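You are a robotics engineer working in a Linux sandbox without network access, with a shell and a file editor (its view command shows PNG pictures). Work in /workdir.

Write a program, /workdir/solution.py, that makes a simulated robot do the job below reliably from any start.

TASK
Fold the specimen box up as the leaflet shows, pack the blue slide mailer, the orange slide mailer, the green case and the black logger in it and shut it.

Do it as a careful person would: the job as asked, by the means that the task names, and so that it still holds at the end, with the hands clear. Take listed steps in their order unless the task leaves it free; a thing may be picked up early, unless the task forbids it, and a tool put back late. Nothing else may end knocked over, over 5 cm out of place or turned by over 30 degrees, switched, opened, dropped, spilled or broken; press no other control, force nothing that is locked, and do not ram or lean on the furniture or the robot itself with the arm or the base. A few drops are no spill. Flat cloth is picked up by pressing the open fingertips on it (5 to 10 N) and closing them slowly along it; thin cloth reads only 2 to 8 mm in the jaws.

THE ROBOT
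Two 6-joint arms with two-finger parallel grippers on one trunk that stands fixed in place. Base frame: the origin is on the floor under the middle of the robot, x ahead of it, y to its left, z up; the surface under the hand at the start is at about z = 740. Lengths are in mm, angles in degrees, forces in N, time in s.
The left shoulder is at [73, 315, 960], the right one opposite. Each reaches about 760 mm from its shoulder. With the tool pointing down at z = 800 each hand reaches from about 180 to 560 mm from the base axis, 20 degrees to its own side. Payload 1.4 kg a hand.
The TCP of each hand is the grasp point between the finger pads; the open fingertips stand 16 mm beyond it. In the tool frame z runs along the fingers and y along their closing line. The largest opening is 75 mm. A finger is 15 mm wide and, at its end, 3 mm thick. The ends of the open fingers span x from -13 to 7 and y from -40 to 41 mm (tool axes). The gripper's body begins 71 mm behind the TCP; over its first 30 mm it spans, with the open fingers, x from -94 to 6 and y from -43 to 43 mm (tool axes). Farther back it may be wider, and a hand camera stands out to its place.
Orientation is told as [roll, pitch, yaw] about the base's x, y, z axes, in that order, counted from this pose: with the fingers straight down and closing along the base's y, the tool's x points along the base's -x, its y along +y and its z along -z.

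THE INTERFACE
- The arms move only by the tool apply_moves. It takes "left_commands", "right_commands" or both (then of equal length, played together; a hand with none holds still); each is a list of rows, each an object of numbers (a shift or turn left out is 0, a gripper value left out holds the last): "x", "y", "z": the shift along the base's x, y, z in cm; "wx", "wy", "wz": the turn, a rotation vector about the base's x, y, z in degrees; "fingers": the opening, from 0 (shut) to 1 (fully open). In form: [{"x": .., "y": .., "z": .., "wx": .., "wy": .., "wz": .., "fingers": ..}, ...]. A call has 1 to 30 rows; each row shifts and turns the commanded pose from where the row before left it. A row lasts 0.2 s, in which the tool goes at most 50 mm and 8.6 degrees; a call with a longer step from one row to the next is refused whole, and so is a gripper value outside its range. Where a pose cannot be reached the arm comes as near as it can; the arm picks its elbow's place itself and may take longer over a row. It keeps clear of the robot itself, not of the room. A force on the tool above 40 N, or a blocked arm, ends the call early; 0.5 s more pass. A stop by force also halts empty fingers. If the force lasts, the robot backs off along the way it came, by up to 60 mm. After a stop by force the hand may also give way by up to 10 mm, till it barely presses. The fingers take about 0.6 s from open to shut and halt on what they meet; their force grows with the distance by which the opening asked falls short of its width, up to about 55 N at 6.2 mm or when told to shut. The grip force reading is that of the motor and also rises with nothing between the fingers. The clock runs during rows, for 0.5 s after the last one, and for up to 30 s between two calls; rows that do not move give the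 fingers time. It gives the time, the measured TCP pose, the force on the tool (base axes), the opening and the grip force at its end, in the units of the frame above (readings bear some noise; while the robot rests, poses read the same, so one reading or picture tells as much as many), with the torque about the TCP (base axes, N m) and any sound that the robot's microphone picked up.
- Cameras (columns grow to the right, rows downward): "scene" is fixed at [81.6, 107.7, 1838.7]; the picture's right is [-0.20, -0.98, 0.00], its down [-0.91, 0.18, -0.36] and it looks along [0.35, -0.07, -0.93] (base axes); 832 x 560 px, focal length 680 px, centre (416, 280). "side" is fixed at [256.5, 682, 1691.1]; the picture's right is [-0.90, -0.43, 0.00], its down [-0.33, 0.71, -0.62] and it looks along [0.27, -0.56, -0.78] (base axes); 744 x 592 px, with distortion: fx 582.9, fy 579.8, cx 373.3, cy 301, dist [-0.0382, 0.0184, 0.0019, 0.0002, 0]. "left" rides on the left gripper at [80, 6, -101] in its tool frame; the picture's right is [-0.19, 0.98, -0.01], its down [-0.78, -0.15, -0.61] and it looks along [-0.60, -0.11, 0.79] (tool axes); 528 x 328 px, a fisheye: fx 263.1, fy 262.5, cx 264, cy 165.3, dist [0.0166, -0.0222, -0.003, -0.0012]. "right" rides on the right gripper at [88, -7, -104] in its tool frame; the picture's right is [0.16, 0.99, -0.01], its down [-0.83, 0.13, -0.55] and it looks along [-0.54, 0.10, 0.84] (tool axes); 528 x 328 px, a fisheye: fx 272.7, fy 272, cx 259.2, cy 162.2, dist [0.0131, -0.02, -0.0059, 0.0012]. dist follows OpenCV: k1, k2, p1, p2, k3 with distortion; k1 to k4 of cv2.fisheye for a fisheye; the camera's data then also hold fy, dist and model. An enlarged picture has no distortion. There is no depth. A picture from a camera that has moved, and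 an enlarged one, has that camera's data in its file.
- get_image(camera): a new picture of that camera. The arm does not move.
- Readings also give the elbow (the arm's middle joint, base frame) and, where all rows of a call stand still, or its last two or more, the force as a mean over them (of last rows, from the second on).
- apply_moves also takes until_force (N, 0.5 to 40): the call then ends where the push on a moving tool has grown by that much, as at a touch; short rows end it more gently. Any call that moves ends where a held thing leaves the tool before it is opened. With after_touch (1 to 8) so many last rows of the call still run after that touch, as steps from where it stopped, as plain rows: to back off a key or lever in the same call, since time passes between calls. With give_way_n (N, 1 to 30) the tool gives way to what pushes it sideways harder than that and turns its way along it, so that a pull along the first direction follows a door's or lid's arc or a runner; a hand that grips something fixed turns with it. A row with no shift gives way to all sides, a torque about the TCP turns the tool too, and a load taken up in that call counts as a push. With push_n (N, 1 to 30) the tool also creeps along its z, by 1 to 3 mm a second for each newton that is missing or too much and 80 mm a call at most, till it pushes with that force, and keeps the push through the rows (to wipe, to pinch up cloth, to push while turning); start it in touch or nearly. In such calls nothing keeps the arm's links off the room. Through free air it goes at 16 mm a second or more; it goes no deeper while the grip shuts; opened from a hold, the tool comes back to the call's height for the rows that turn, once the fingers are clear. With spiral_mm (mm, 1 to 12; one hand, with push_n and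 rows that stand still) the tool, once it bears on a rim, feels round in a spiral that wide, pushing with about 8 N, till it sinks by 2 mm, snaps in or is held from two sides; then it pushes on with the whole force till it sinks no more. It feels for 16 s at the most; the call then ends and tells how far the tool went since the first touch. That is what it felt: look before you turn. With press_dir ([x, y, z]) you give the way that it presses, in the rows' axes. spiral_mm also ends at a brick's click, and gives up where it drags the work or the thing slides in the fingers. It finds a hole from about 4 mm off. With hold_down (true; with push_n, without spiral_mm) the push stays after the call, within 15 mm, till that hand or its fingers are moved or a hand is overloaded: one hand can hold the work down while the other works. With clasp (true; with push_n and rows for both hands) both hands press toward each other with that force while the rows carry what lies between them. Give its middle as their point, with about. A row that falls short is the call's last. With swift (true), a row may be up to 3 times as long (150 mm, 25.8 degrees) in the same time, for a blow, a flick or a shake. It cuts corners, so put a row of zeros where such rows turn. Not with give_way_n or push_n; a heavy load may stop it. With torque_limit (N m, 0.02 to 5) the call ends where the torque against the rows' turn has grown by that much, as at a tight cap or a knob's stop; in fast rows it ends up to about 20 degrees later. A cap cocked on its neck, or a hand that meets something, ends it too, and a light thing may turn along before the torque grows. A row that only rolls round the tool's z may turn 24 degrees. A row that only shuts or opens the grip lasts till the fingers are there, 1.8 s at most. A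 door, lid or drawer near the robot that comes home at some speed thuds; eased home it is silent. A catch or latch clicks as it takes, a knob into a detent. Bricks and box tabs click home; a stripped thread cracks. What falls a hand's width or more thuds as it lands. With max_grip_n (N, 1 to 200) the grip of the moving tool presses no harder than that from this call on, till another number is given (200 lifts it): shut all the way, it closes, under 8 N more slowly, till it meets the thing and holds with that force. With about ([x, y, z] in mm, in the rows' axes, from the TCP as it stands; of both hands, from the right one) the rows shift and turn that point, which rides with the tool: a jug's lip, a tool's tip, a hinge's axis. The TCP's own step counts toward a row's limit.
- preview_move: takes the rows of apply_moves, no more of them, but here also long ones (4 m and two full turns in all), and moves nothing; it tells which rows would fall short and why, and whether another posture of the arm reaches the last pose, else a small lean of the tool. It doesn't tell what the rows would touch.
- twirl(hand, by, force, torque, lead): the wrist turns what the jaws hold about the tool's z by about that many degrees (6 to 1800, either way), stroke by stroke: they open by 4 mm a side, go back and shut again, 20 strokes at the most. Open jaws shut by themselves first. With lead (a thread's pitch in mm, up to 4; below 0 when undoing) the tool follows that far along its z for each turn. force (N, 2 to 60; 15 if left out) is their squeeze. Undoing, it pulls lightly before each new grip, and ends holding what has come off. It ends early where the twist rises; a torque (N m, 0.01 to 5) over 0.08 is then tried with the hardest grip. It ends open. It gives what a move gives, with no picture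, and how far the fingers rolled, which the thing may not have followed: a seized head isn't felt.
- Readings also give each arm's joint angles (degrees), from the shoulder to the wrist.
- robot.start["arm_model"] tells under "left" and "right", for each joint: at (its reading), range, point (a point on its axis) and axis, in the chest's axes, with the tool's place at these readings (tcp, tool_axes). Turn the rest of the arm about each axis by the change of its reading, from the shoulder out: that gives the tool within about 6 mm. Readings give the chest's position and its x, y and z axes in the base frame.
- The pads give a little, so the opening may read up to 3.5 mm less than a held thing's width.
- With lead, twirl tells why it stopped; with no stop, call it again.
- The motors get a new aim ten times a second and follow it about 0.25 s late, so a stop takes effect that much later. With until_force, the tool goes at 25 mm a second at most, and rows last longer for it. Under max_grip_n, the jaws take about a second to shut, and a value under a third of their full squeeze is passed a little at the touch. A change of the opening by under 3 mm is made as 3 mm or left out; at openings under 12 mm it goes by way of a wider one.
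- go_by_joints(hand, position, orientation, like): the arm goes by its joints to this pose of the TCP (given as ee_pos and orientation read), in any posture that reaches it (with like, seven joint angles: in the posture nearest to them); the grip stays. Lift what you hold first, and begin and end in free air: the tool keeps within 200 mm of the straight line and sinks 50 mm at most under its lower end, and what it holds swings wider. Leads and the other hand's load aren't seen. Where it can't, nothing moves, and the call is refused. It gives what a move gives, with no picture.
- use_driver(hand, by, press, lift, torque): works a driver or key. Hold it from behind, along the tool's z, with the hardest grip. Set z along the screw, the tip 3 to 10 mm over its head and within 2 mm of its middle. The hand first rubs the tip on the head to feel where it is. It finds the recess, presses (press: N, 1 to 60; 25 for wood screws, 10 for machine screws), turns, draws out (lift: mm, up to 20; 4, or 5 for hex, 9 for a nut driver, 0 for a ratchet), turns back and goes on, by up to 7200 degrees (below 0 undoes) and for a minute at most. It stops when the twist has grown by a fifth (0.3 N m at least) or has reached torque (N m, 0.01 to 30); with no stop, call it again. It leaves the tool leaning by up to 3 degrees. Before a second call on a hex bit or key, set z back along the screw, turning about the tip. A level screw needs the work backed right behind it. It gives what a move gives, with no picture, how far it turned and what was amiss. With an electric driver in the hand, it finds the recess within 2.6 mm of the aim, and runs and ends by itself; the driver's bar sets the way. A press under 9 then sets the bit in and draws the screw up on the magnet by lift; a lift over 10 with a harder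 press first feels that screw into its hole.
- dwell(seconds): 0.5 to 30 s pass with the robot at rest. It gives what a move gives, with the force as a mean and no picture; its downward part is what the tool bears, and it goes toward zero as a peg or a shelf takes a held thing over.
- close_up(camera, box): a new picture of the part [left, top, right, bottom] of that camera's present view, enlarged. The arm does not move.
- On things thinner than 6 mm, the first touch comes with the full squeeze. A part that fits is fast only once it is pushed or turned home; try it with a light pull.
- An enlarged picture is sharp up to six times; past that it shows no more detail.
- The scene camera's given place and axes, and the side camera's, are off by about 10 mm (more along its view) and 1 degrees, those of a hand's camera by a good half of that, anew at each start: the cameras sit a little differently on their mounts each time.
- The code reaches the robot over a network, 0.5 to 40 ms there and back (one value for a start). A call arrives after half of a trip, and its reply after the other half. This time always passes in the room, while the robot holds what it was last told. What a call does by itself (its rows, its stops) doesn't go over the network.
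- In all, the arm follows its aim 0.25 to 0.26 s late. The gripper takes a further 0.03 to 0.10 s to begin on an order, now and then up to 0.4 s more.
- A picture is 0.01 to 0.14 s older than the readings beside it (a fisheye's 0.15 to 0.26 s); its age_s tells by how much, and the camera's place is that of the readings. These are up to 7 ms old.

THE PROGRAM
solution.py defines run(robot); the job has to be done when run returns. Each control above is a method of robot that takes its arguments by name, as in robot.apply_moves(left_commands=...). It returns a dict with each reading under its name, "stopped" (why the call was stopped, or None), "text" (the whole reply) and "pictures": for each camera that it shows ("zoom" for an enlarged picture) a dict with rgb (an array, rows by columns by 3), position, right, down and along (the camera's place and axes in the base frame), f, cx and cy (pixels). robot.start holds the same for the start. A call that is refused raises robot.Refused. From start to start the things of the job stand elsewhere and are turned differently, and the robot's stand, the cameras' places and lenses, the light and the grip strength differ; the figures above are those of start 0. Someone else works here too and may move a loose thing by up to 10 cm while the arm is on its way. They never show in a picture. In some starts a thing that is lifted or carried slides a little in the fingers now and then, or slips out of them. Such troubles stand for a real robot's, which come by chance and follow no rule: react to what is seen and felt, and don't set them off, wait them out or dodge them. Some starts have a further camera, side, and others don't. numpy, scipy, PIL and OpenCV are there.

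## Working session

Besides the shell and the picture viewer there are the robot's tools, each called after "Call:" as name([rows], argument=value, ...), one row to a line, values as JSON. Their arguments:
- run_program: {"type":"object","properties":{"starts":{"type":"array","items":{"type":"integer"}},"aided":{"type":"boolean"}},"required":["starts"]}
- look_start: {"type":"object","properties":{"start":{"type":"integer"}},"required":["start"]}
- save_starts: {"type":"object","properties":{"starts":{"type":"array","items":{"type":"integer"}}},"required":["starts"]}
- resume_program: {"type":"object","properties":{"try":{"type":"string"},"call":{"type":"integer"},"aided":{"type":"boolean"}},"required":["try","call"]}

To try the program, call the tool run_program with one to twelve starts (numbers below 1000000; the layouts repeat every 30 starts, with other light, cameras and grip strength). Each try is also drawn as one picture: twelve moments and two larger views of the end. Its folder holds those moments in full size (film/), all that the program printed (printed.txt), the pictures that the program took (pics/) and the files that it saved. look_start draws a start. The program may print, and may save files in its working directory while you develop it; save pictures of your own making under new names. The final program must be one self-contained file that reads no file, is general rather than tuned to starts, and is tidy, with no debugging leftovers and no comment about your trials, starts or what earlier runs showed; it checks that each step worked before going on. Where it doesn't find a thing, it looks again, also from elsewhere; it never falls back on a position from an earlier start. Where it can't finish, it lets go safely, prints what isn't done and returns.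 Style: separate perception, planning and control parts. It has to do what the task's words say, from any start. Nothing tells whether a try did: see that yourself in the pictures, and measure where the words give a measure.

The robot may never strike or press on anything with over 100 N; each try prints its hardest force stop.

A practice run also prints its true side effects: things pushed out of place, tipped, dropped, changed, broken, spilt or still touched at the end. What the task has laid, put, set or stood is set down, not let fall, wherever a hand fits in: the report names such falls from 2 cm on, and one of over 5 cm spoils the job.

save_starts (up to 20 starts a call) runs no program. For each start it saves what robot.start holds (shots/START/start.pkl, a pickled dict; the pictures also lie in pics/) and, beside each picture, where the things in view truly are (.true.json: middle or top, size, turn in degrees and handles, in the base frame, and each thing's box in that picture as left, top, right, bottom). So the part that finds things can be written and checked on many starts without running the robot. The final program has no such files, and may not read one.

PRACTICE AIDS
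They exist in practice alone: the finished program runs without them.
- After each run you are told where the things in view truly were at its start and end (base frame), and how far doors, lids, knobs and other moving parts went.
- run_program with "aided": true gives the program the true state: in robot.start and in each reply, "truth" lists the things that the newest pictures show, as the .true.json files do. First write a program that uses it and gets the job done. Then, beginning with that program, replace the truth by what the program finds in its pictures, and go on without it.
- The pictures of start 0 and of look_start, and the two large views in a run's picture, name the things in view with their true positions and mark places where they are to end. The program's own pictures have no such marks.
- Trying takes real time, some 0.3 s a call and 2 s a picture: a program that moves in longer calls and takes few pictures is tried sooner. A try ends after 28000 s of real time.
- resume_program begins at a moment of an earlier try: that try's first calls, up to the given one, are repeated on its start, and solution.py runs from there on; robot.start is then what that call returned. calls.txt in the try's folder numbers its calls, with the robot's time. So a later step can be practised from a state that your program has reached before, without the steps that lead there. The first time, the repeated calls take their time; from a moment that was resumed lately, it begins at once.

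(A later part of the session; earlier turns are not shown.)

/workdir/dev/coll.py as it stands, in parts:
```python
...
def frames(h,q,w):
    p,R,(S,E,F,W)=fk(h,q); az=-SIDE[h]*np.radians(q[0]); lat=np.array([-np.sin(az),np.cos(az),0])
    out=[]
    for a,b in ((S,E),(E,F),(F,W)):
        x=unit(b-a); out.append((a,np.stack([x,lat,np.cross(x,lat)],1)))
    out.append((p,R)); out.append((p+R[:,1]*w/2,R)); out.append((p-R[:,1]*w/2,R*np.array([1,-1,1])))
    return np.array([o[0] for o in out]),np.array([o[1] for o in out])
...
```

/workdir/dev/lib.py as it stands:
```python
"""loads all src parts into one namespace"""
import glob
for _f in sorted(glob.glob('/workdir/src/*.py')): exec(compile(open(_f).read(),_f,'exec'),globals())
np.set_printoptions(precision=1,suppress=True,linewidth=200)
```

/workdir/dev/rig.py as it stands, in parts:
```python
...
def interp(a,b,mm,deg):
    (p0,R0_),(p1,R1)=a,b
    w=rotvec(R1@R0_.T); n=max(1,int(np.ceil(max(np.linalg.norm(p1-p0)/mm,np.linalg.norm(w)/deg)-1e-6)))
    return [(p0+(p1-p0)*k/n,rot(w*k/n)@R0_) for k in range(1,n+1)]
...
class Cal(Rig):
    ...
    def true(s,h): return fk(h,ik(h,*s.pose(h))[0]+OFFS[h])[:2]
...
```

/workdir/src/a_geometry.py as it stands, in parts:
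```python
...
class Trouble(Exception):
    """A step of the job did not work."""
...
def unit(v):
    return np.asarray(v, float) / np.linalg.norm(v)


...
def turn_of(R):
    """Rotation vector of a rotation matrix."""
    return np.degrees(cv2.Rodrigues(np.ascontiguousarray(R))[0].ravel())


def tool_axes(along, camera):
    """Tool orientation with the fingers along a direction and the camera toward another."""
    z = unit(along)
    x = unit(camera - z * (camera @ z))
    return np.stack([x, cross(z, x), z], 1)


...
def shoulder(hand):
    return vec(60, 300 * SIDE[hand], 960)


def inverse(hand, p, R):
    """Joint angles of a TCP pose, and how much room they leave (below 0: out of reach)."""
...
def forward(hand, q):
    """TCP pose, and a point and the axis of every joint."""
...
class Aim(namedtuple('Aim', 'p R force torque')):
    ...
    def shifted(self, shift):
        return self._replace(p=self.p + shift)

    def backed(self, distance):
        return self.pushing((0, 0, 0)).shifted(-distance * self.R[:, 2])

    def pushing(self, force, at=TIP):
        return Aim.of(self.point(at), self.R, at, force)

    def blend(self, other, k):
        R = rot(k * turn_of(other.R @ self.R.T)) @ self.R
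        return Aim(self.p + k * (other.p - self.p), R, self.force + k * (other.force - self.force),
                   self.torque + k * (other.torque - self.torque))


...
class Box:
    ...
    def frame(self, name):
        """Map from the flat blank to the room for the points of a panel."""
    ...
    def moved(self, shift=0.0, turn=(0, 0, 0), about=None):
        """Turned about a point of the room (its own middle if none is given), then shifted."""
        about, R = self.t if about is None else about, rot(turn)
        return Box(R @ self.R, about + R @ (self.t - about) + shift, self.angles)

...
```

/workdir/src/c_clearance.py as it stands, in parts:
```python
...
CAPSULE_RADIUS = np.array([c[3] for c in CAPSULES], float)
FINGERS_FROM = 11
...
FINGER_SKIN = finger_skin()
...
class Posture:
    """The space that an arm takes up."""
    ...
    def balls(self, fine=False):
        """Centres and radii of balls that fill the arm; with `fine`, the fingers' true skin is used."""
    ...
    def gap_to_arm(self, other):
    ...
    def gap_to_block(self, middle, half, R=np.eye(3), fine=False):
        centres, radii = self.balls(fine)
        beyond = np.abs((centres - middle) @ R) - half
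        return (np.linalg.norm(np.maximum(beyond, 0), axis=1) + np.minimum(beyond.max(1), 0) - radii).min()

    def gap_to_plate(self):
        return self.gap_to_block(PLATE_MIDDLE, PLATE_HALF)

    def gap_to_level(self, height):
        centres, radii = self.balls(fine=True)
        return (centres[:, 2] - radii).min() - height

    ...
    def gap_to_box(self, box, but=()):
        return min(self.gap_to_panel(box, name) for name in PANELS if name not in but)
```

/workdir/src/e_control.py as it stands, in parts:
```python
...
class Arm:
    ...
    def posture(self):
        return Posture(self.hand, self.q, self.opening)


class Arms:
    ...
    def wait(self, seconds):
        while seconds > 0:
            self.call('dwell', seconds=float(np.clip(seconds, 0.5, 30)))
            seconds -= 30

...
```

```bash
cd /workdir && cat dev/rig.py dev/fit0.py dev/cal0.py dev/util.py dev/o dev/m; cat solution.py; ls runs runs/019_start0
```

```text
import numpy as np, pickle
from kin import *
np.set_printoptions(precision=1,suppress=True,linewidth=200)
HANDS=('left','right')
def interp(a,b,mm,deg):
    (p0,R0_),(p1,R1)=a,b
    w=rotvec(R1@R0_.T); n=max(1,int(np.ceil(max(np.linalg.norm(p1-p0)/mm,np.linalg.norm(w)/deg)-1e-6)))
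    return [(p0+(p1-p0)*k/n,rot(w*k/n)@R0_) for k in range(1,n+1)]
class Rig:
    def __init__(s,robot,cmd=None):
        import sys; sys.stdout=open('out.txt','w',buffering=1); s.robot=robot; s.r=robot.start; s.cmd=cmd or {h:s.pose(h) for h in HANDS}; s.log=[]; s.n=0; s.hist={}; s.truth=robot.start.get('truth')
    def pose(s,h): return np.array(s.r[h+'_ee_pos']),from_rpy(s.r[h+'_orientation'])
    def say(s,tag='',hands=HANDS):
        for h in hands:
            p,R=s.pose(h)
            print(f"[{s.n}] {tag} {h[0]} p{p} e{p-s.cmd[h][0]} er{rotvec(R@s.cmd[h][1].T)} F{np.array(s.r[h+'_contact_force'])} g{s.r[h+'_grip_width']}",s.r['stopped'] or '')
    def call(s,name,**kw):
        r=getattr(s.robot,name)(**kw); s.n+=1
        if 'left_ee_pos' in r: s.r=r
        if 'truth' in r: s.truth=r['truth']
        return r
    def play(s,left=None,right=None,mm=30,deg=7,hold=0,fl=None,fr=None,**kw):
        """left/right: list of waypoints (p,R); both resampled together"""
        W={h:w for h,w in (('left',left),('right',right)) if w is not None}; F={'left':fl,'right':fr}
        rows={h:[] for h in W}; cur={h:s.cmd[h] for h in W}
        for k in range(max(len(w) for w in W.values())):
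            tg={h:(np.asarray(w[k][0],float),w[k][1]) if k<len(w) else cur[h] for h,w in W.items()}
            n=max(len(interp(cur[h],tg[h],mm,deg)) for h in W)
            for h in W:
                d=(tg[h][0]-cur[h][0])/n/10; w=rotvec(tg[h][1]@cur[h][1].T)/n
                rows[h]+=[dict(x=d[0],y=d[1],z=d[2],wx=w[0],wy=w[1],wz=w[2]) for _ in range(n)]
                cur[h]=tg[h]
        for h in W:
            rows[h]+=[{} for _ in range(hold)]
            if F[h] is not None:
                if not rows[h]: rows[h]=[{}]
                for r in rows[h]: r['fingers']=F[h]
            rows[h]=[{k:float(v) for k,v in r.items()} for r in rows[h]]
        N=len(next(iter(rows.values())))
        for i in range(0,N,30):
            r=s.call('apply_moves',**{h+'_commands':rows[h][i:i+30] for h in W},**kw)
            if 'out of reach' in r['text']: raise RuntimeError([l for l in r['text'].split('\n') if 'out of reach' in l])
            if r['stopped']:
                for h in W: s.cmd[h]=s.pose(h)
                return r
        s.cmd.update(cur); s.keep(); return r
    def keep(s):
        s.hist[s.r['clock']]=(dict(s.cmd),getattr(s,'Rb',None),getattr(s,'tb',None)); pickle.dump(s.hist,open('hist.pkl','wb'))
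    def restore(s,run):
        import glob; H=pickle.load(open(glob.glob(f'/workdir/runs/{run}_*/hist.pkl')[0],'rb')); s.hist={k:v for k,v in H.items() if k<=s.r['clock']+0.3}
        c,s.Rb,s.tb=s.hist[max(s.hist)]; s.cmd=dict(c)
    def shift(s,h,d,**kw):
        return s.play(**{h:[(s.cmd[h][0]+np.array(d,float),s.cmd[h][1])]},**kw)
    def look(s,cam,box=None):
        r=s.call('get_image',camera=cam) if box is None else s.call('close_up',camera=cam,box=[int(b) for b in box])
        pic=r['pictures'][cam if box is None else 'zoom']
        s.log.append(dict(n=s.n,cam=cam,zoom=box is not None,pic=pic,r={k:v for k,v in s.r.items() if k not in('pictures','text','truth')},truth=r.get('truth')))
        return pic
    def zoom(s,cam,P,half=120):
        c=s.robot.start['pictures'].get(cam) or pickle.load(open('/workdir/shots/0/start.pkl','rb'))['pictures'][cam]; d=np.asarray(P,float)-c['position']; z=d@c['along']
        u,v=c['f']*(d@c['right'])/z+c['cx'],c['f']*(d@c['down'])/z+c['cy']; a=half*c['f']/z
        H,Wd=c['rgb'].shape[:2]
        return s.look(cam,[max(0,u-a*1.4),max(0,v-a),min(Wd,u+a*1.4),min(H,v+a)])
    def angles(s):
        out=[]
        for t in s.truth:
            if t['name']=='specimen box': out.append(f"box{t['centre']} yaw{t['yaw']} tilt{t['tilt']}")
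            elif 'now' in t and abs(t['now'])>0.6: out.append(f"{t['name'][13:]}={t['now']:.0f}")
        print('   truth:',', '.join(out))
    def save(s): pickle.dump(s.log,open('log.pkl','wb'))
def tilted(hand,tip,tilt,heading,roll=0):
    """tool pointing down, leaning so that it points along heading (deg) by tilt; returns TCP pose for given tip"""
    a=np.radians(heading); d=np.array([np.cos(a),np.sin(a),0]); t=np.radians(tilt)
    z=np.sin(t)*d-np.cos(t)*np.array([0,0,1.]); R=frame(z,y=[-d[1],d[0],0])@rot([0,0,roll])
    return np.asarray(tip,float)-17*z,R

OFFS={'right':np.array([0.59,-0.29,0.81,-1.11,2.07,2.]),'left':np.array([1.09,-2.57,4.51,-5.41,1.02,1.15])}
class Cal(Rig):
    Rb=rot([0,0,-6.85]); tb=np.array([473,-13,741.2])
    def tocmd(s,h,P):
        F=P[2] if len(P)>2 else None; off=P[3] if len(P)>3 else (0,0,17); P=P[:2]
        q,sl=ik(h,*P)
        if F is not None: q=q+dq_force(h,q,F,off)
        if margin(h,*P)<1: raise RuntimeError(f'unreachable {h} {q} {sl}')
        return fk(h,q-OFFS[h])[:2]
    def true(s,h): return fk(h,ik(h,*s.pose(h))[0]+OFFS[h])[:2]
    def B(s,tip,tilt,heading,roll=0,off=(0,0,17),F=None):
        p,R=tilted(None,[0,0,0],tilt,heading,roll)
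        return s.Rb@(np.asarray(tip,float)-R@np.array(off,float))+s.tb,s.Rb@R,None if F is None else s.Rb@np.array(F,float),off
    def go(s,left=None,right=None,**kw):
        return s.play(left=left and [s.tocmd('left',P) for P in left],right=right and [s.tocmd('right',P) for P in right],**kw)
    def tell(s,tag,hands=HANDS,off=(0,0,17)):
        for h in hands:
            p,R=s.true(h); tip=s.Rb.T@(p+R@np.array(off,float)-s.tb)
            print(f"[{s.n}] {tag} {h[0]} tip{tip} e{s.Rb.T@(s.pose(h)[0]-s.cmd[h][0])} dq{ik(h,*s.pose(h))[0]-ik(h,*s.cmd[h])[0]} F{s.Rb.T@np.array(s.r[h+'_contact_force'])} g{s.r[h+'_grip_width']}",s.r['stopped'] or '')
    def snap(s,P=(0,0,20),half=130,cams=('side',)):
        for c in cams: s.zoom(c,s.Rb@np.array(P,float)+s.tb,half)
        s.angles()
    def sync(s):
        b=[t for t in s.truth if t['name']=='specimen box'][0]; s.tb=np.array([*b['centre'][:2],s.tb[2]])
        d={t['name'][13:]:t for t in s.truth}
        ax=[np.array(d[k]['axis'])*sg for k,sg in (('front wall',-1),('back wall',1)) if k in d]
        s.Rb=rot([0,0,b['yaw']])
    def Z(s,tip,tilt,heading,y,off=(0,0,17),F=None):
        """tool z from tilt/heading, tool y as near as possible to y (box axes)"""
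        z=tilted(0,[0,0,0],tilt,heading)[1][:,2]; R=frame(z,y=y)
        return s.Rb@(np.asarray(tip,float)-R@np.array(off,float))+s.tb,s.Rb@R,None if F is None else s.Rb@np.array(F,float),off
import sys; sys.path.insert(0,'/workdir/dev')
from util import *
from kin import *
from scipy.ndimage import map_coordinates
from scipy.optimize import least_squares
HALF=np.array([(0,-188.6),(32.7,-188.6),(35,-191.6),(65.7,-191.6),(68,-188.6),(85.5,-188.6),(88.4,-133.4),(92.8,-133.4),(92.8,-87.5),(91.4,-81.5),(91.4,-78.1),(94.9,-78.1),(94.9,-137.2),(130.1,-137.2),(140.2,-117.5),(140.2,-78.1),(142.3,-78.1),(142.3,78.1),(140.2,78.1),(140.2,117.5),(130.1,137.2),(94.9,137.2),(94.9,78.1),(91.4,78.1),(91.4,133.4),(87.2,133.4),(87.2,139),(96.2,141.6),(103.2,146.3),(112,155.4),(121.3,169.7),(129.4,186.2),(129.4,262),(87.2,279.2),(87.2,286),(81,286),(70.2,328),(0,328)],float)
SLOT=np.array([(31.8,-77.2),(31.8,-72.5),(69,-72.5),(69,-77.2)],float)
def edges(half=HALF,slot=SLOT):
    E=[(half[i],half[i+1]) for i in range(len(half)-1)]+[(slot[i],slot[(i+1)%4]) for i in range(4)]
    m=np.array([-1,1.]); return E+[(b*m,a*m) for a,b in E]
def samples(step=4,half=HALF,slot=SLOT):
    P=[];N=[];I=[]
    for k,(a,b) in enumerate(edges(half,slot)):
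        L=np.linalg.norm(b-a)
        if L<6: continue
        t=(b-a)/L; n=np.array([t[1],-t[0]])
        for s in np.linspace(2,L-2,max(2,int(L/step))):
            P.append([*(a+t*s),1.5]); N.append([*n,0]); I.append(k)
    return np.array(P),np.array(N),np.array(I)
def find_edges(cam,gray,Pw,Nw,rng,Tw=None):
    """search along image normal for the bright->dark step; rng in px"""
    px=project(cam,Pw); pn=project(cam,Pw+Nw*0.5)-px
    if Tw is not None:
        t=project(cam,Pw+Tw*0.5)-px; t/=np.linalg.norm(t,axis=1,keepdims=True); n=np.stack([t[:,1],-t[:,0]],1); n*=np.sign((n*pn).sum(1))[:,None]
    else: n=pn/np.linalg.norm(pn,axis=1,keepdims=True)
    s=np.arange(-rng-2,rng+2.01,0.5); Q=px[:,None]+n[:,None]*s[None,:,None]
    H,W=gray.shape
    ok=((Pw-cam['position'])@cam['along']>10)&(px[:,0]>4)&(px[:,0]<W-5)&(px[:,1]>4)&(px[:,1]<H-5)
    v=map_coordinates(gray,[Q[...,1]-0.5*OFF,Q[...,0]-0.5*OFF],order=1,mode='nearest')
    g=v[:,:-2]-v[:,2:]; sc=s[1:-1]
    w=g*np.exp(-0.5*(sc/(rng*0.8))**2)
    k=np.clip(np.argmax(w,1),1,len(sc)-2); i=np.arange(len(k))
    a,b,c=g[i,k-1],g[i,k],g[i,k+1]; d=np.clip(0.5*(a-c)/np.minimum(a-2*b+c,-1e-6),-1,1)
    off=sc[k]+0.5*d
    ok&=b>8
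    return px+n*off[:,None],n,ok,off
OFF=1
def fit(cam,R,t,rngs=(25,15,10,6,4,3),model=None):
    P,N,I=model or samples(); gray=cv2.GaussianBlur(cam['rgb'].astype(np.float32).mean(2),(0,0),0.8)
    T=np.cross(N,[0,0,1.])
    for rng in rngs:
        q,n,ok,off=find_edges(cam,gray,P@R.T+t,N@R.T,rng,T@R.T)
        def res(x): return ((project(cam,P[ok]@(rot(x[:3])@R).T+t+x[3:])-q[ok])*n[ok]).sum(1)
        o=least_squares(res,np.zeros(6),loss='cauchy',f_scale=max(0.4,rng/8)); R=rot(o.x[:3])@R; t=t+o.x[3:]
    r=np.full(len(P),np.nan); r[ok]=o.fun
    return R,t,r,q,n
def draw(cam,R,t):
    im=cam['rgb'][...,::-1].copy(); P,N,I=samples(2); W=P@R.T+t; W=W[(W-cam['position'])@cam['along']>10]
    for p in project(cam,W): cv2.circle(im,(int(p[0]*8-4),int(p[1]*8-4)),6,(0,0,255),-1,cv2.LINE_AA,3)
    return im
if __name__=='__main__':
    np.set_printoptions(precision=1,suppress=True,linewidth=200)
    log=pickle.load(open('runs/005_start0/log.pkl','rb'))
    Rb=rot([0,0,-6.85]); tb=np.array([473,-13,741.2]); k=0
    for e in log:
        cam=e['pic']
        if e['cam'] in('scene','side') and e['n']>2: continue
        R,t,r,q,n=fit(cam,Rb,tb,rngs=(40,25,25,15,10,6,4,3) if e['zoom'] else (20,15,10,10,6,4,3,2))
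        s=f"{e['n']} {e['cam']} {e['zoom']} inl {np.sum(np.abs(r)<1)} med {np.nanmedian(np.abs(r)):.2f}"
        if e['cam'] in('left','right'):
            h=e['cam']; p=np.array(e['r'][h+'_ee_pos']); dR=Rb@R.T; ptrue=dR@(p-t)+tb
            print(s,'tcp err',ptrue-p,'rot',rotvec(dR),'q',np.array(e['r'][h+'_joint angles'])[[0,1,3,4,5,6]])
        else: print(s,t-tb,rotvec(R@Rb.T))
        cv2.imwrite(f'pics/f{k:02d}.png',draw(cam,R,t)); k+=1
from fit0 import *
np.set_printoptions(precision=2,suppress=True,linewidth=200)
log=pickle.load(open('/workdir/runs/005_start0/log.pkl','rb'))
Rb=rot([0,0,-6.85]); tb=np.array([473,-13,741.2])
for h in ('right','left'):
    D=[]
    for e in log:
        if e['cam']!=h or e['zoom']: continue
        cam=e['pic']; R,t,r,_,_=fit(cam,Rb,tb,rngs=(20,15,10,10,6,4,3,2))
        p=np.array(e['r'][h+'_ee_pos']); Rr=from_rpy(e['r'][h+'_orientation']); dR=Rb@R.T
        D.append((ik(h,p,Rr)[0],dR@(p-t)+tb,dR@Rr))
        C=np.stack([cam['right'],cam['down'],cam['along']],1)
    print('mount',Rr.T@(cam['position']-p),(Rr.T@C).T.ravel())
    def torque(q):
        p,R,(S,E,F,W)=fk(h,q); r=unit([*(S-np.array([60,300*SIDE[h],960]))[:2],0])
        G=W+R[:,2]*70; ms=[((S+E)/2,1.4),((E+F)/2,1.0),((F+W)/2,.5),(G,.9)]
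        tq=lambda O,k: sum(m*9.81*((c-O)@r)/1000 for c,m in ms[k:])
        lat=np.array([-r[1],r[0],0]); 
        return np.array([0,tq(S,0),tq(E,1),tq(F,2),SIDE[h]*0.9*9.81*0.07*(-np.cross(R[:,2],[0,0,-1])@np.cross(unit(W-F),lat))*-1,0])
    for grav in (0,1):
        def res(x,full=True):
            o=[]
            for q,pt,Rt in D:
                p,R,_=fk(h,q+x[:6]+grav*torque(q)*np.r_[0,x[12:15],0,0]); p=p+R@x[6:9]; R=R@rot(x[9:12])
                o+=[*(p-pt),*(rotvec(R@Rt.T)*3)]
            return np.r_[o,x[:6]*.1,x[6:9]*.05,x[9:12]*.5,x[12:]*.3]
        o=least_squares(res,np.zeros(15)); print(h,o.x); print(o.fun[:6*len(D)].reshape(-1,6).std(0), np.abs(o.fun[:6*len(D)].reshape(-1,6)).max(0))
import json, numpy as np, cv2, pickle
def loadpic(path):
    d=json.load(open(path.replace('.png','.json')))
    d={k:(np.array(v) if isinstance(v,list) else v) for k,v in d.items()}
    d['rgb']=cv2.imread(path)[:,:,::-1].copy()
    return d
def project(cam,P):
    P=np.asarray(P,float); d=P-cam['position']
    x=d@cam['right']; y=d@cam['down']; z=d@cam['along']
    f=cam['f']; fy=cam.get('fy',f); m=cam.get('model')
    if m=='fisheye':
        r=np.hypot(x,y); th=np.arctan2(r,z); k=cam['dist']; t2=th*th
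        td=th*(1+t2*(k[0]+t2*(k[1]+t2*(k[2]+t2*k[3])))); s=td/np.maximum(r,1e-9)
        a,b=x*s,y*s
    else:
        a,b=x/z,y/z
        if m=='radial':
            k1,k2,p1,p2,k3=cam['dist']; r2=a*a+b*b; q=1+r2*(k1+r2*(k2+r2*k3))
            a,b=a*q+2*p1*a*b+p2*(r2+2*a*a), b*q+p1*(r2+2*b*b)+2*p2*a*b
    return np.stack([f*a+cam['cx'],fy*b+cam['cy']],-1)
#!/bin/bash
cat $(ls -d /workdir/runs/${1:-}* | tail -1)/out.txt | sed 's/ dq\[[^]]*\]//' | tr '\n' '@' | sed 's/@   truth://g' | tr '@' '\n' | sed 's/  */ /g; s/\.0\b//g'
#!/bin/bash
# m run cols width n1 n2 ... : montage of pictures by number
d=$(ls -d /workdir/runs/$1_* | head -1); c=$2; w=$3; shift 3; f=""
if [ $# -eq 0 ]; then f=$(ls $d/pics/*.png | grep -v /000_); else for n in "$@"; do f="$f $(ls $d/pics/$(printf %03d $n)_*.png)"; done; fi
rm -f /workdir/pics/m.png; python3 /workdir/dev/mont.py /workdir/pics/m.png $c $w $f
import sys,time; sys.path.insert(0,'/workdir/dev')
from rig import *
from coll import gap,bodygap
off=(0,37.5,17)
def FAR(g,u,w,F=None,th=4,phi=35):
    t,f=np.radians([th,phi]); y=np.array([np.cos(t),0,-np.sin(t)]); z=np.cos(f)*np.array([-np.sin(t),0,-np.cos(t)])+np.sin(f)*np.array([0,1,0])
    R=frame(z,y=-y); o=np.array([6*np.sign(-R[2,0]),-37.5,17])
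    return g.Rb@(np.array([u,-55,w])-R@o)+g.tb,g.Rb@R,None if F is None else g.Rb@np.array(F,float),o
def run(robot):
    g=Cal(robot); B=g.B; t0=time.time(); g.restore('018')
    L=lambda z,F=None: B([45,62,z],35,-60,F=F)
    g.go(left=[B([27,43,2],35,-75),B([27,43,30],35,-75),L(30),L(0)],right=[g.Z([-135,-30,110],20,60,[-1,0,0])],hold=1); g.go(left=[L(2,[0,0,-26])],hold=1); g.tell('hold',['left']); g.angles()
    Rr=lambda *a,**k: FAR(g,*a,**k); o=Rr(0,0)[3]
    for P in (14,11,8):
        g.go(right=[Rr(100,110),Rr(152,60),Rr(152,10)],fr=1)
        g.go(right=[Rr(152,-3,[0,0,-2])],hold=1); g.tell('down',['right'],o)
        g.go(right=[Rr(142,-2,[-3,0,-2])],mm=10,hold=1); g.tell('touch',['right'],o)
        g.go(right=[Rr(142,-2,[-P,0,-1])],mm=15,hold=1); g.tell('load',['right'],o); g.angles()
        for a in (5,12,25,45):
            t=np.radians(a); T=min(a/12,1)*4; N=P if a<20 else P*.8
            g.go(right=[Rr(91.5+51*np.cos(t),51*np.sin(t)-1.5,[-N*np.cos(t)-T*np.sin(t),0,-N*np.sin(t)+T*np.cos(t)])],mm=12); g.tell(f'a{a}',['right'],o); g.angles()
        ok=[t['now'] for t in g.truth if t['name'].endswith('right side')]
        g.go(right=[Rr(160,50)],hold=1); g.angles()
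        if ok and ok[0]>20: break
    print(time.time()-t0)
if __name__=='__main__':
    g=Cal.__new__(Cal); g.tb=np.array([449,-7,741.2])
    for u,w,F in ((100,110,None),(152,60,None),(152,0,None),(142,0,[-14,0,0]),(160,50,None)):
        P=FAR(g,u,w,F); print(ik('right',*P[:2]),gap(g.B([45,62,0],35,-60)[:2],P[:2],0,75))
runs:
003_start0
004_start0
005_start0
006_start0
007_start0
008_start0
009_start0
010_start0
011_start0
012_start0
013_start0
014_start0
015_start0
016_start0
017_start0
018_start0
019_start0

runs/019_start0:
calls.txt
film
film.png
hist.pkl
out.txt
printed.txt
solution.py
```

View /workdir/start0/pics/000_scene.png

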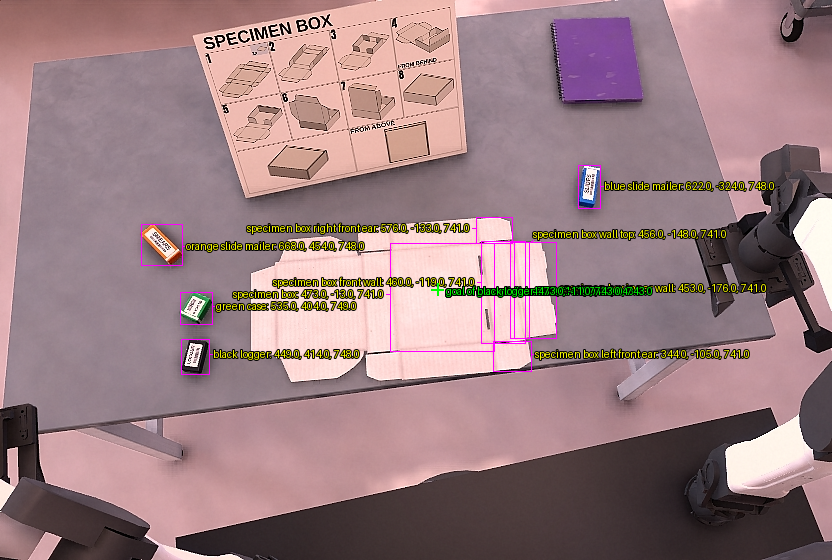

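```bash
cd /workdir && ls shots/0 shots/0/pics && python3 -c "
import json
d=json.load(open('shots/0/pics/000_scene.true.json'))
for t in d['things']: print(t)
print([k for k in d if k!='things'])
"; head -c 1200 runs/019_start0/calls.txt; tail -n 12 runs/019_start0/printed.txt | cut -c1-400; cat dev/mont.py
```

```text
shots/0:
pics
start.pkl

shots/0/pics:
000_left.json
000_left.png
000_left.true.json
000_right.json
000_right.png
000_right.true.json
000_scene.json
000_scene.png
000_scene.true.json
000_side.json
000_side.png
000_side.true.json
{'name': 'specimen box', 'centre': [473.0, -13.0, 741.0], 'size': [183.0, 163.0, 3.0], 'yaw': -7.0, 'tilt': 0, 'foot_top_z': [740.0, 743.0], 'box': [390, 243, 494, 351]}
{'name': 'blue slide mailer', 'centre': [622.0, -324.0, 748.0], 'size': [79.0, 28.0, 17.0], 'yaw': -24.0, 'tilt': 0, 'foot_top_z': [740.0, 757.0], 'box': [578, 165, 600, 208]}
{'name': 'specimen box inside', 'top': [473.0, -11.0, 743.0], 'size': [156.0, 126.0], 'yaw': -7.0}
{'name': 'orange slide mailer', 'centre': [668.0, 454.0, 748.0], 'size': [79.0, 28.0, 17.0], 'yaw': -146.0, 'tilt': 0, 'foot_top_z': [740.0, 757.0], 'box': [141, 224, 182, 265]}
{'name': 'green case', 'centre': [535.0, 404.0, 749.0], 'size': [46.0, 34.0, 18.0], 'yaw': 144.0, 'tilt': 0, 'foot_top_z': [740.0, 758.0], 'box': [180, 292, 212, 324]}
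{'name': 'black logger', 'centre': [449.0, 414.0, 748.0], 'size': [54.0, 31.0, 17.0], 'yaw': -19.0, 'tilt': 0, 'foot_top_z': [740.0, 757.0], 'box': [181, 339, 209, 374]}
{'name': 'specimen box inner wall', 'centre': [453.0, -176.0, 741.0], 'handles': [[451.0, -193.0, 741.0]], 'moves': 'turns', 'axis': [-0.99, 0.12, 0.0], 'pivot': [456.0, -151.0, 741.0], 'now': -0.0, 'shut_open': [90.0, 0.0], 'box': [514, 242, 556, 338]}
{'name': 'specimen box wall top', 'centre': [456.0, -148.0, 741.0], 'moves': 'turns', 'axis': [-0.99, 0.12, 0.0], 'pivot': [457.0, -144.0, 741.0], 'now': -0.0, 'shut_open': [90.0, 0.0], 'box': [510, 242, 529, 338]}
{'name': 'specimen box left front ear', 'centre': [344.0, -105.0, 741.0], 'handles': [[351.0, -129.0, 741.0]], 'moves': 'turns', 'axis': [-0.99, 0.12, 0.0], 'pivot': [346.0, -76.0, 741.0], 'now': -0.0, 'shut_open': [90.0, 0.0], 'box': [493, 341, 531, 371]}
{'name': 'specimen box front wall', 'centre': [460.0, -119.0, 741.0], 'moves': 'turns', 'axis': [-0.99, 0.12, 0.0], 'pivot': [463.0, -94.0, 741.0], 'now': -0.0, 'shut_open': [90.0, 0.0], 'box': [481, 241, 525, 343]}
{'name': 'specimen box right front ear', 'centre': [576.0, -133.0, 741.0], 'handles': [[569.0, -155.0, 741.0]], 'moves': 'turns', 'axis': [-0.99, 0.12, 0.0], 'pivot': [580.0, -104.0, 741.0], 'now': -0.0, 'shut_open': [90.0, 0.0], 'box': [476, 217, 512, 243]}
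['time_s']
1 5.4 s apply_moves
2 6.1 s apply_moves
3 7.2 s apply_moves
4 9.6 s apply_moves
5 10.5 s apply_moves
6 14.8 s apply_moves
7 16.0 s apply_moves
8 16.0 s close_up
9 16.1 s close_up
10 17.6 s apply_moves
11 18.3 s apply_moves
12 19.3 s apply_moves
13 21.2 s apply_moves
14 26.7 s dwell
15 28.5 s apply_moves
16 29.6 s apply_moves
17 30.5 s apply_moves
18 31.5 s apply_moves
19 33.4 s apply_moves
20 38.9 s dwell
21 40.7 s apply_moves
22 41.8 s apply_moves
23 42.7 s apply_moves
24 43.7 s apply_moves
25 45.6 s apply_moves
26 51.1 s dwell
27 52.9 s apply_moves
28 54.0 s apply_moves
29 54.9 s apply_moves
30 56.0 s apply_moves
31 57.9 s apply_moves
32 63.4 s dwell
33 65.2 s apply_moves
34 66.7 s apply_moves
35 68.0 s apply_moves
36 68.0 s close_up
37 68.1 s close_up
38 70.8 s apply_moves
39 72.4 s apply_moves
40 74.3 s apply_moves
41 75.9 s apply_moves
42 77.2 s apply_moves
43 78.3 s apply_moves
44 79.5 s apply_moves
45 80.6 s apply_moves
46 81.7 s apply_moves
47 82.7 s apply_moves
48 83.8 s apply_moves
49 85.2 s apply_moves
50 85.2 s close_up
51 85.2 s close_up
52 87.0 s apply_moves
53 88.1 s apply_moves
54 89.2 s apply_moves
55 90.4 s apply_moves
56 91.5 s apply_moves
57 92.9 s apply_moves
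5import sys,cv2,numpy as np
# mont.py out cols width files...
out,cols,w=sys.argv[1],int(sys.argv[2]),int(sys.argv[3])
ims=[]
for f in sys.argv[4:]:
    im=cv2.imread(f); h=int(w*im.shape[0]/im.shape[1]); im=cv2.resize(im,(w,h),interpolation=cv2.INTER_AREA if w<im.shape[1] else cv2.INTER_CUBIC)
    cv2.putText(im,f.split('/')[-1][:-4],(4,16),0,0.5,(0,255,255),1); ims.append(im)
H=max(i.shape[0] for i in ims)
ims=[np.pad(i,((0,H-i.shape[0]),(0,0),(0,0))) for i in ims]
while len(ims)%cols: ims.append(ims[0]*0)
cv2.imwrite(out,np.vstack([np.hstack(ims[i:i+cols]) for i in range(0,len(ims),cols)]))
```

```bash
cd /workdir
cat >> src/c_clearance.py <<'EOF'


class Room:
    """What is known of the things around the arms."""

    def __init__(self):
        self.table = None                       # height of the table top
        self.box = None
        self.blocks = {}                        # name: (middle, half size, axes) of things to keep off

    def gap(self, posture, other):
        """How much more room a travelling arm has than it needs."""
        gaps = [posture.gap_to_arm(other) - 8, posture.gap_to_plate() - 15, posture.gap_to_level(self.table) - 35]
        if min(gaps) > -30:
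            gaps += [posture.gap_to_block(*block) - 20 for block in self.blocks.values()]
            if self.box is not None:
                gaps.append(posture.gap_to_box(self.box) - 20)
        return min(gaps)


def parked(hand):
    """A pose at the robot's side from which the arm hides nothing."""
    return Aim.of(vec(270, 400 * SIDE[hand], 925), tool_axes(-W, vec(-1, 0, 0)))


def joint_line(q0, q1):
    steps = int(np.ceil((np.abs(q1 - q0) / vec(4, 4, 4, 7, 7, 7)).max() + 1e-6))
    return q0 + (q1 - q0) * np.linspace(0, 1, steps + 1)[1:, None]


def free_path(hand, q0, q1, opening, other, room):
    """Joint angles along a way through free air, or None."""
    def gap(q):
        return room.gap(Posture(hand, q, opening), other)

    def raised(q, height):
        p, R = forward(hand, q)[:2]
        inward = unit((shoulder(hand) - p) * vec(1, 1, 0))
        for pull in (0, 30, 60):
            higher, reach = inverse(hand, p + height * W + pull * inward, R)
            if reach > 2:
                return higher
        return q

    def clear(a, b):
        key = a.tobytes() + b.tobytes()
        if key not in known:
            known[key] = all(gap(q) >= needed(q) for q in joint_line(a, b)[::-1])
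        return known[key]

    def needed(q):
        return min(0, *(g - 3 + 0.5 * np.abs(q - end)[:3].max() for g, end in ends))

    known, ends = {}, [(gap(q0), q0), (gap(q1), q1)]
    rest = inverse(hand, *parked(hand)[:2])[0]
    routes = [[]]
    for height in (40, 90, 150):
        a, b = raised(q0, height), raised(q1, height)
        routes += [[a], [b], [a, b], [a, rest, b]]
    chance = np.random.default_rng(0)
    for _ in range(150):
        middle = (q0 + q1 + rest) / 3 + chance.normal(size=6) * vec(20, 15, 15, 20, 20, 40)
        routes.append([raised(q0, 40), np.clip(middle, JOINT_LOW + 8, JOINT_HIGH - 8), raised(q1, 40)])
    for route in routes:
        stops = [q0, *route, q1]
        if all(clear(a, b) for a, b in zip(stops, stops[1:])):
            return np.vstack([joint_line(a, b) for a, b in zip(stops, stops[1:])])
    return None
EOF
cat > src/d_grips.py <<'EOF'
# ======================================================================================
# Planning: grips on the card
# ======================================================================================


class Grip(namedtuple('Grip', 'panel point along camera')):
    """A pinch on a panel: place of the fingertips, their direction and the camera's side, in flat coordinates."""

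    def on(self, box, force=(0, 0, 0)):
        return box.aim(self.point, self.along, self.camera, self.panel).pushing(force)


def leaning(direction, toward, angle):
    """The direction of fingers whose hand leans over toward one side."""
    return cos(angle) * direction - sin(angle) * toward


def wall_grip(name, end, lean, v=0.0, depth=26.0):
    """On a side wall, by the hand at that end of the box (1: the lid's, -1: the front)."""
    out = PANELS[name].out
    return Grip(name, (142.3 - depth) * out + v * V, leaning(-out, end * V, lean), end * V)


def ear_grip(name, lean=0.0):
    """On an ear's top edge. The wrist's range decides on which side the camera is."""
    panel = PANELS[name]
    top = PANELS[panel.parent].out
    near = top @ U < 0
    point = 126 * top + (78.1 + (38 if near else 44)) * panel.out
    return Grip(name, point, leaning(-top, panel.out, lean), -panel.out if near else panel.out)


def springs_back_to(angle, held=0.0):
    """The angle that a crease keeps after it was held at another for so many seconds."""
    return np.interp(held, (0, 4, 30), (0.54, 0.6, 0.65)) * max(angle - 11, 0)


def steps(start, end, step):
    """Values after `start` up to `end`, about `step` apart."""
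    return np.linspace(start, end, max(1, int(np.ceil(abs(end - start) / step))) + 1)[1:]
EOF
cat > src/f_hands.py <<'EOF'
class Hands:
    """The basic acts of the two hands on the box."""

    def __init__(self, arms, room):
        self.arms, self.room = arms, room
        self.grips = {}                         # hand: its grip on the box

    def travel(self, hand, aim, opening=None):
        """Through free air to an aim."""
        arm, other = self.arms.arm[hand], self.arms.arm[HANDS[hand == 'left']]
        opening = arm.opening if opening is None else opening
        goal, reach = inverse(hand, aim.p, aim.R)
        path = free_path(hand, arm.q, goal, max(opening, arm.opening), other.posture(), self.room) if reach >= 0 else None
        if path is None:
            raise Trouble(f'the {hand} hand has no way to {aim.point().round()}')
        aims = [Aim.of(*forward(hand, q)[:2], at=np.zeros(3)) for q in path]
        self.arms.move({hand: aims}, {hand: opening}, speed=220, turning=45)

    def park(self, *hands):
        for hand in hands:
            self.travel(hand, parked(hand))

    def press(self, hand, aim, force):
        """Sets the shut fingertips down and presses."""
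        self.travel(hand, aim.shifted(45 * W), 0)
        self.arms.move({hand: [aim.shifted(6 * W), aim.pushing(-force * W)]}, speed=60)

    def lift_off(self, *hands, height=50):
        eased = {hand: self.arms.aim(hand).pushing(0 * W) for hand in hands}
        self.arms.move({hand: [aim, aim.shifted(height * W)] for hand, aim in eased.items()})

    def pinch(self, hand, grip, folded=None, opening=FULL_OPENING, standoff=50):
        """Takes a panel between the fingers. With `folded`, shutting them also brings the box to that state."""
        box = self.room.box
        folded = box if folded is None else folded
        aim = grip.on(folded)
        across, panel = aim.R[:, 1], PANELS[grip.panel]
        reach = (panel.outline @ panel.out[:2]).max() - grip.point @ panel.out
        edge = (box.point(grip.point + reach * panel.out, grip.panel) - aim.point()) @ across
        room = max(opening / 2 - 11, 0)
        around = aim.shifted((edge - np.clip(edge, -room, room)) * across)
        self.travel(hand, around.backed(standoff), opening)
        self.arms.move({hand: [around]}, speed=70)
        self.arms.move({hand: [around.blend(aim, k) for k in steps(0, 1, 0.2)]}, {hand: opening * steps(1, 0, 0.2)}, rest=4)
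        self.grips[hand], self.room.box = grip, folded

    def carry(self, boxes, **pace):
        """Brings the box through these states with the hands that hold it."""
        self.arms.move({hand: [grip.on(box) for box in boxes] for hand, grip in self.grips.items()}, **pace)
        self.room.box = boxes[-1]

    def fold(self, name, angle):
        """Turns a pinched panel about its crease."""
        box = self.room.box
        self.carry([box.folded({name: a}) for a in steps(box.angles[name], angle, 6)])

    def crease(self, name, angle, seconds):
        """Holds a pinched panel folded too far, so that it keeps the fold, and eases it back."""
        self.fold(name, angle)
        self.arms.wait(seconds)
        self.fold(name, springs_back_to(angle, seconds))

    def release(self, hand, opening=30, standoff=55):
        del self.grips[hand]
        self.arms.grip(hand, opening, rest=3)
        self.arms.move({hand: [self.arms.aim(hand).backed(standoff)]})
EOF
cat > src/g_folding.py <<'EOF'
# ======================================================================================
# The job: folding
# ======================================================================================

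PAD = vec(0, FULL_OPENING / 2, 17)              # tip of an open finger's pad, tool frame


class Folder:
    """Folds the box. `lid` and `front` name the hands on those sides of it."""

    def __init__(self, hands, eyes, lid):
        self.hands, self.arms, self.room, self.eyes = hands, hands.arms, hands.room, eyes
        self.lid, self.front = lid, HANDS[lid == 'left']

    def pressing(self, hand, point, lean=25):
        """Fingertips on the card at a flat point, the hand leaning to its own end of the box."""
        end = V if hand == self.lid else -V
        return self.room.box.aim(point + CARD * W, leaning(-W, end, lean), end)

    def raise_blank(self):
        """Holds the far side wall down and tips the rest up by its near edge, till the near wall can be pinched."""
        hands, box, hand = self.hands, self.room.box, self.lid
        hands.press(self.front, self.pressing(self.front, vec(124, 0, 0), 35), 20)

        def pad_at(angle, overlap=0.0, push=0.0, lift=0.0, gap=0.0):
            edge = box.tipped('far side', angle).point(vec(-142.3, 5, -CARD), 'near side')
            lean = np.interp(angle, (15, 60), (0, 30))
            R = tool_axes(box.way(leaning(leaning(-W, -U, 6), V, lean)), box.way(V))
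            at = PAD * vec(1, -np.sign(R[:, 1] @ box.way(U)), 1)
            return Aim.of(edge + overlap * R[:, 2] - gap * box.way(U), R, at, box.way(vec(push, 0, lift)))

        hands.travel(hand, pad_at(0, -50, gap=14), FULL_OPENING)
        self.arms.move({hand: [pad_at(0, -5, gap=14), pad_at(0, 1, 0, -2.5, gap=14), pad_at(0, 1, 2, -2.5), pad_at(0, 1, 7, -2)]}, speed=40)
        self.eyes.note('touch')
        angles = np.r_[steps(0, 20, 2), steps(20, 78, 3)]
        path = [pad_at(a, np.interp(a, (25, 65), (1, 24)), np.interp(a, (10, 20, 30, 45, 80), (6, 4.5, 3, 2, 1)),
                       np.interp(a, (0, 10, 30, 60), (0, 1.3, 1, 0))) for a in angles]
        for part in (path[:5], path[5:10], path[10:18], path[18:]):
            self.arms.move({hand: part})
            self.eyes.note('lift')
        self.room.box = box = box.tipped('far side', angles[-1])
        grip = wall_grip('near side', 1, 30, v=-7)
        self.arms.move({hand: [path[-1].blend(grip.on(box), k) for k in steps(0, 1, 0.15)]}, {hand: FULL_OPENING * steps(1, 0, 0.15)}, rest=3)
        hands.grips[hand] = grip
        self.arms.wait(15)
        self.eyes.note('pinched')

    def fold_near_wall(self):
        hands, box = self.hands, self.room.box
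        tipped = box.angles['far side']
        rest = springs_back_to(tipped, 15)
        hands.carry([box.tipped('far side', a).folded({'near side': tipped - a}) for a in steps(tipped, rest, 4)])
        hands.lift_off(self.front)
        hands.park(self.front)
        box = self.room.box
        crease = box.point(91.5 * U)
        hands.carry([box.moved(turn=self.about(-V, rest - a), about=crease).folded({'near side': tipped - a}) for a in steps(rest, 0, 4)])
        self.eyes.note('down')
        hands.crease('near side', 135, 30)
        self.eyes.note('near')

    def about(self, axis, angle):
        """Rotation vector of a turn about an axis of the box, counted as in an unmirrored frame."""
        box = self.room.box
        return angle * np.linalg.det(box.R) * box.way(axis)

    def fold_far_wall(self):
        hands = self.hands
        self.eyes.see()
        hands.pinch(self.front, wall_grip('far side', -1, 35, depth=35), self.room.box.folded({'far side': 88}))
        self.eyes.note('far pinched')
        hands.release(self.lid)
        hands.park(self.lid)
        hands.crease('far side', 135, 30)
        hands.release(self.front)
        self.eyes.note('far')

    def fold_ears(self, end):
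        hands = self.hands
        worker, holder, v = (self.front, self.lid, 150) if end == 'front' else (self.lid, self.front, -125)
        hands.press(holder, self.pressing(holder, v * V, 15), 10)
        for side in ('near', 'far'):
            name = f'{side} {end} ear'
            self.eyes.see()
            hands.pinch(worker, ear_grip(name), self.room.box.folded({name: 25}), opening=50, standoff=35)
            self.eyes.note('ear pinched')
            hands.fold(name, 158)
            self.eyes.note('ear')
            hands.crease(name, 158, 10)
            hands.release(worker, 20, 35)
            self.eyes.note('ear done')
        hands.lift_off(holder)
EOF
cat > dev/dry.py <<'EOF'
from lib import *
import pickle, inspect
def start_reply(s=0):
    return pickle.load(open(f'/workdir/shots/{s}/start.pkl','rb'))
def boxblend(a,b,k):
    if a is b: return a
    w=turn_of(b.R@a.R.T); R=rot(w)
    if np.linalg.norm(w)<3: t=a.t+k*(b.t-a.t)
    else:
        ax=unit(w); d=b.t-R@a.t; dp=d-ax*(ax@d); c=np.linalg.lstsq(np.eye(3)-R,dp,rcond=1e-6)[0]; t=c+rot(k*w)@(a.t-c)+k*ax*(ax@d)
    return Box(rot(k*w)@a.R,t,{n:a.angles[n]+k*(b.angles[n]-a.angles[n]) for n in PANELS})
class DryArms(Arms):
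    """kinematic check only"""
    def __init__(s,reply):
        class R: start=reply
        super().__init__(R); s.trace=[]; s.frames=[]; s.time=0
    def call(s,c,**k): s.time+=k.get('seconds',0); return s.reply
    def where(s,h): return s.aim(h)
    def width(s,h): return max(s.arm[h].opening,2)
    def _add_rows(s,rows,aims):
        s.time+=.2
        for h,a in aims.items():
            arm=s.arm[h]; arm.q,room=inverse(h,a.p,a.R); arm.aim=a; arm.room=room
        s.trace.append({h:(a.q,a.opening,getattr(a,'room',99)) for h,a in s.arm.items()})
    def move(s,*a,**k):
        s.flush(); s.before=s.room.box; super().move(*a,**k)
    def _send(s,rows,o):
        f=[x for x in inspect.stack(0)[2:] if x.function not in('move','grip','<lambda>','<module>')]; s.time+=.8
        s.tag='<'.join(f'{x.function}:{x.lineno}' for x in f[:3]); s.hands=list(rows)
        s.trace.append({h:(a.q,a.opening,getattr(a,'room',99)) for h,a in s.arm.items()})
    def flush(s):
        T=s.trace; s.trace=[]
        if not T: return
        m={}
        def low(k,v,x=''):
            if v<m.get(k,(1e9,))[0]: m[k]=(v,x)
        for i,t in enumerate(T):
            if i%2 and i<len(T)-1: continue
            b=boxblend(s.before,s.room.box,min(1,(i+1)/max(1,len(T)-1))); P={h:Posture(h,q,o) for h,(q,o,_) in t.items()}
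            low('arms',P['left'].gap_to_arm(P['right'])-5)
            for h in HANDS:
                if h in s.hands:
                    low(h[0]+' room',t[h][2]-5,str(t[h][0].round())); low(h[0]+' plate',P[h].gap_to_plate()-10)
                    c,r=P[h].balls(True); low(h[0]+' table',(c[:,2]-r)[r>0].min()-s.room.table-8)
                c,r=P[h].balls(True); far=np.r_[np.ones((r>0).sum(),bool),np.tile(FINGER_SKIN[:,2]<-25,2)]
                for n in PANELS:
                    lo,hi=PANELS[n].outline.min(0),PANELS[n].outline.max(0); mid=b.point([*(lo+hi)/2,0],n)
                    be=np.abs((c-mid)@b.frame(n)[0])-vec(*(hi-lo)/2,CARD); d=np.linalg.norm(np.maximum(be,0),axis=1)+np.minimum(be.max(1),0)-r
                    low(f'{h[0]} {n}',d[far].min()-3,'body' if r[far][d[far].argmin()]>0 else 'fing')
        bad={k:v for k,v in m.items() if v[0]<0}
        s.frames.append((s.tag,T[-1],s.room.box))
        if bad: print(len(s.frames)-1,s.tag,'|',', '.join(f'{k} {v[0]:.0f} {v[1]}' for k,v in bad.items()))
class DryEyes:
    def __getattr__(s,n): return lambda *a,**k: None
def setup(cx=400,lid='left',angles={},y=0):
    room=Room(); room.table=740; s=SIDE[lid]; room.box=Box(np.diag([1.,s,1]),vec(cx,y*s,741.5)).folded(angles)
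    arms=DryArms(start_reply()); arms.room=room; hands=Hands(arms,room); return Folder(hands,DryEyes(),lid)
def draw(frames,path='/workdir/pics/m.png',cols=4,S=0.62):
    ims=[]
    for tag,t,b in frames:
        im=np.full((660,430,3),255,np.uint8)
        for k,f in enumerate((lambda P:np.stack([215-P[...,1]*S,330-(P[...,0]-130)*S],-1),lambda P:np.stack([215-P[...,1]*S,650-(P[...,2]-730)*S],-1))):
            for h,col in(('left',(200,120,0)),('right',(0,120,220))):
                P=Posture(h,*t[h][:2]); ov=im.copy()
                for e,r in list(zip(P.ends,CAPSULE_RADIUS))[2:FINGERS_FROM]: a,c=f(e).astype(int); cv2.line(ov,tuple(a),tuple(c),col,int(2*r*S))
                for g in np.split(P.fingers,2): cv2.fillConvexPoly(ov,cv2.convexHull(f(g).astype(np.int32)),(40,40,40))
                im=cv2.addWeighted(im,.6,ov,.4,0)
            for n,p in PANELS.items(): cv2.polylines(im,[f(b.point(np.c_[p.outline,np.zeros(len(p.outline))],n)).astype(np.int32)],True,(0,130,0),1,cv2.LINE_AA)
        cv2.line(im,(0,311),(430,311),(0,0,255),1); cv2.putText(im,tag,(4,12),0,.45,(0,0,0)); ims.append(im)
    while len(ims)%cols: ims.append(0*im+255)
    cv2.imwrite(path,np.vstack([np.hstack(ims[i:i+cols]) for i in range(0,len(ims),cols)]))
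EOF
cat > dev/d1.py <<'EOF'
from dry import *
import sys,traceback
f=setup(float(sys.argv[1]) if len(sys.argv)>1 else 400, sys.argv[2] if len(sys.argv)>2 else 'left')
try:
    f.raise_blank(); f.fold_near_wall(); print(f.room.box.t,f.room.box.R.ravel()); f.fold_far_wall(); f.fold_ears('front'); f.fold_ears('back')
except Trouble: traceback.print_exc(limit=-3)
f.arms.flush(); print('time',f.arms.time)
EOF
cd dev && time python3 d1.py
```

```text
7 raise_blank:39 | r base -2 body
8 raise_blank:43 | r base -2 body
[400.    0.  741.5] [ 1.  0.  0.  0.  1.  0. -0.  0.  1.]
17 pinch:44<fold_far_wall:70 | r far side -4 fing, r far front ear -3 body
18 release:65<fold_far_wall:72 | r far side -4 fing, r far front ear -3 body
19 release:66<fold_far_wall:72 | r far side -4 fing, r far front ear -3 body
20 travel:17<park:21<fold_far_wall:73 | r far side -4 fing, r far front ear -3 body
21 carry:49<fold:55<crease:59 | r far side -4 fing, r far front ear -3 body
22 carry:49<fold:55<crease:61 | r far side -4 fing, r far front ear -3 body
23 release:65<fold_far_wall:75 | r far front ear -3 body
time 177.59999999999923Traceback (most recent call last):
  File "/workdir/src/g_folding.py", line 85, in fold_ears
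    hands.pinch(worker, ear_grip(name), self.room.box.folded({name: 25}), opening=50, standoff=35)
    ~~~~~~~~~~~^^^^^^^^^^^^^^^^^^^^^^^^^^^^^^^^^^^^^^^^^^^^^^^^^^^^^^^^^^^^^^^^^^^^^^^^^^^^^^^^^^^
  File "/workdir/src/f_hands.py", line 42, in pinch
    self.travel(hand, around.backed(standoff), opening)
    ~~~~~~~~~~~^^^^^^^^^^^^^^^^^^^^^^^^^^^^^^^^^^^^^^^^
  File "/workdir/src/f_hands.py", line 15, in travel
    raise Trouble(f'the {hand} hand has no way to {aim.point().round()}')
lib.Trouble: the right hand has no way to [ 494. -123.  811.]

real	0m1.704s
user	0m1.534s
sys	0m0.108s
```

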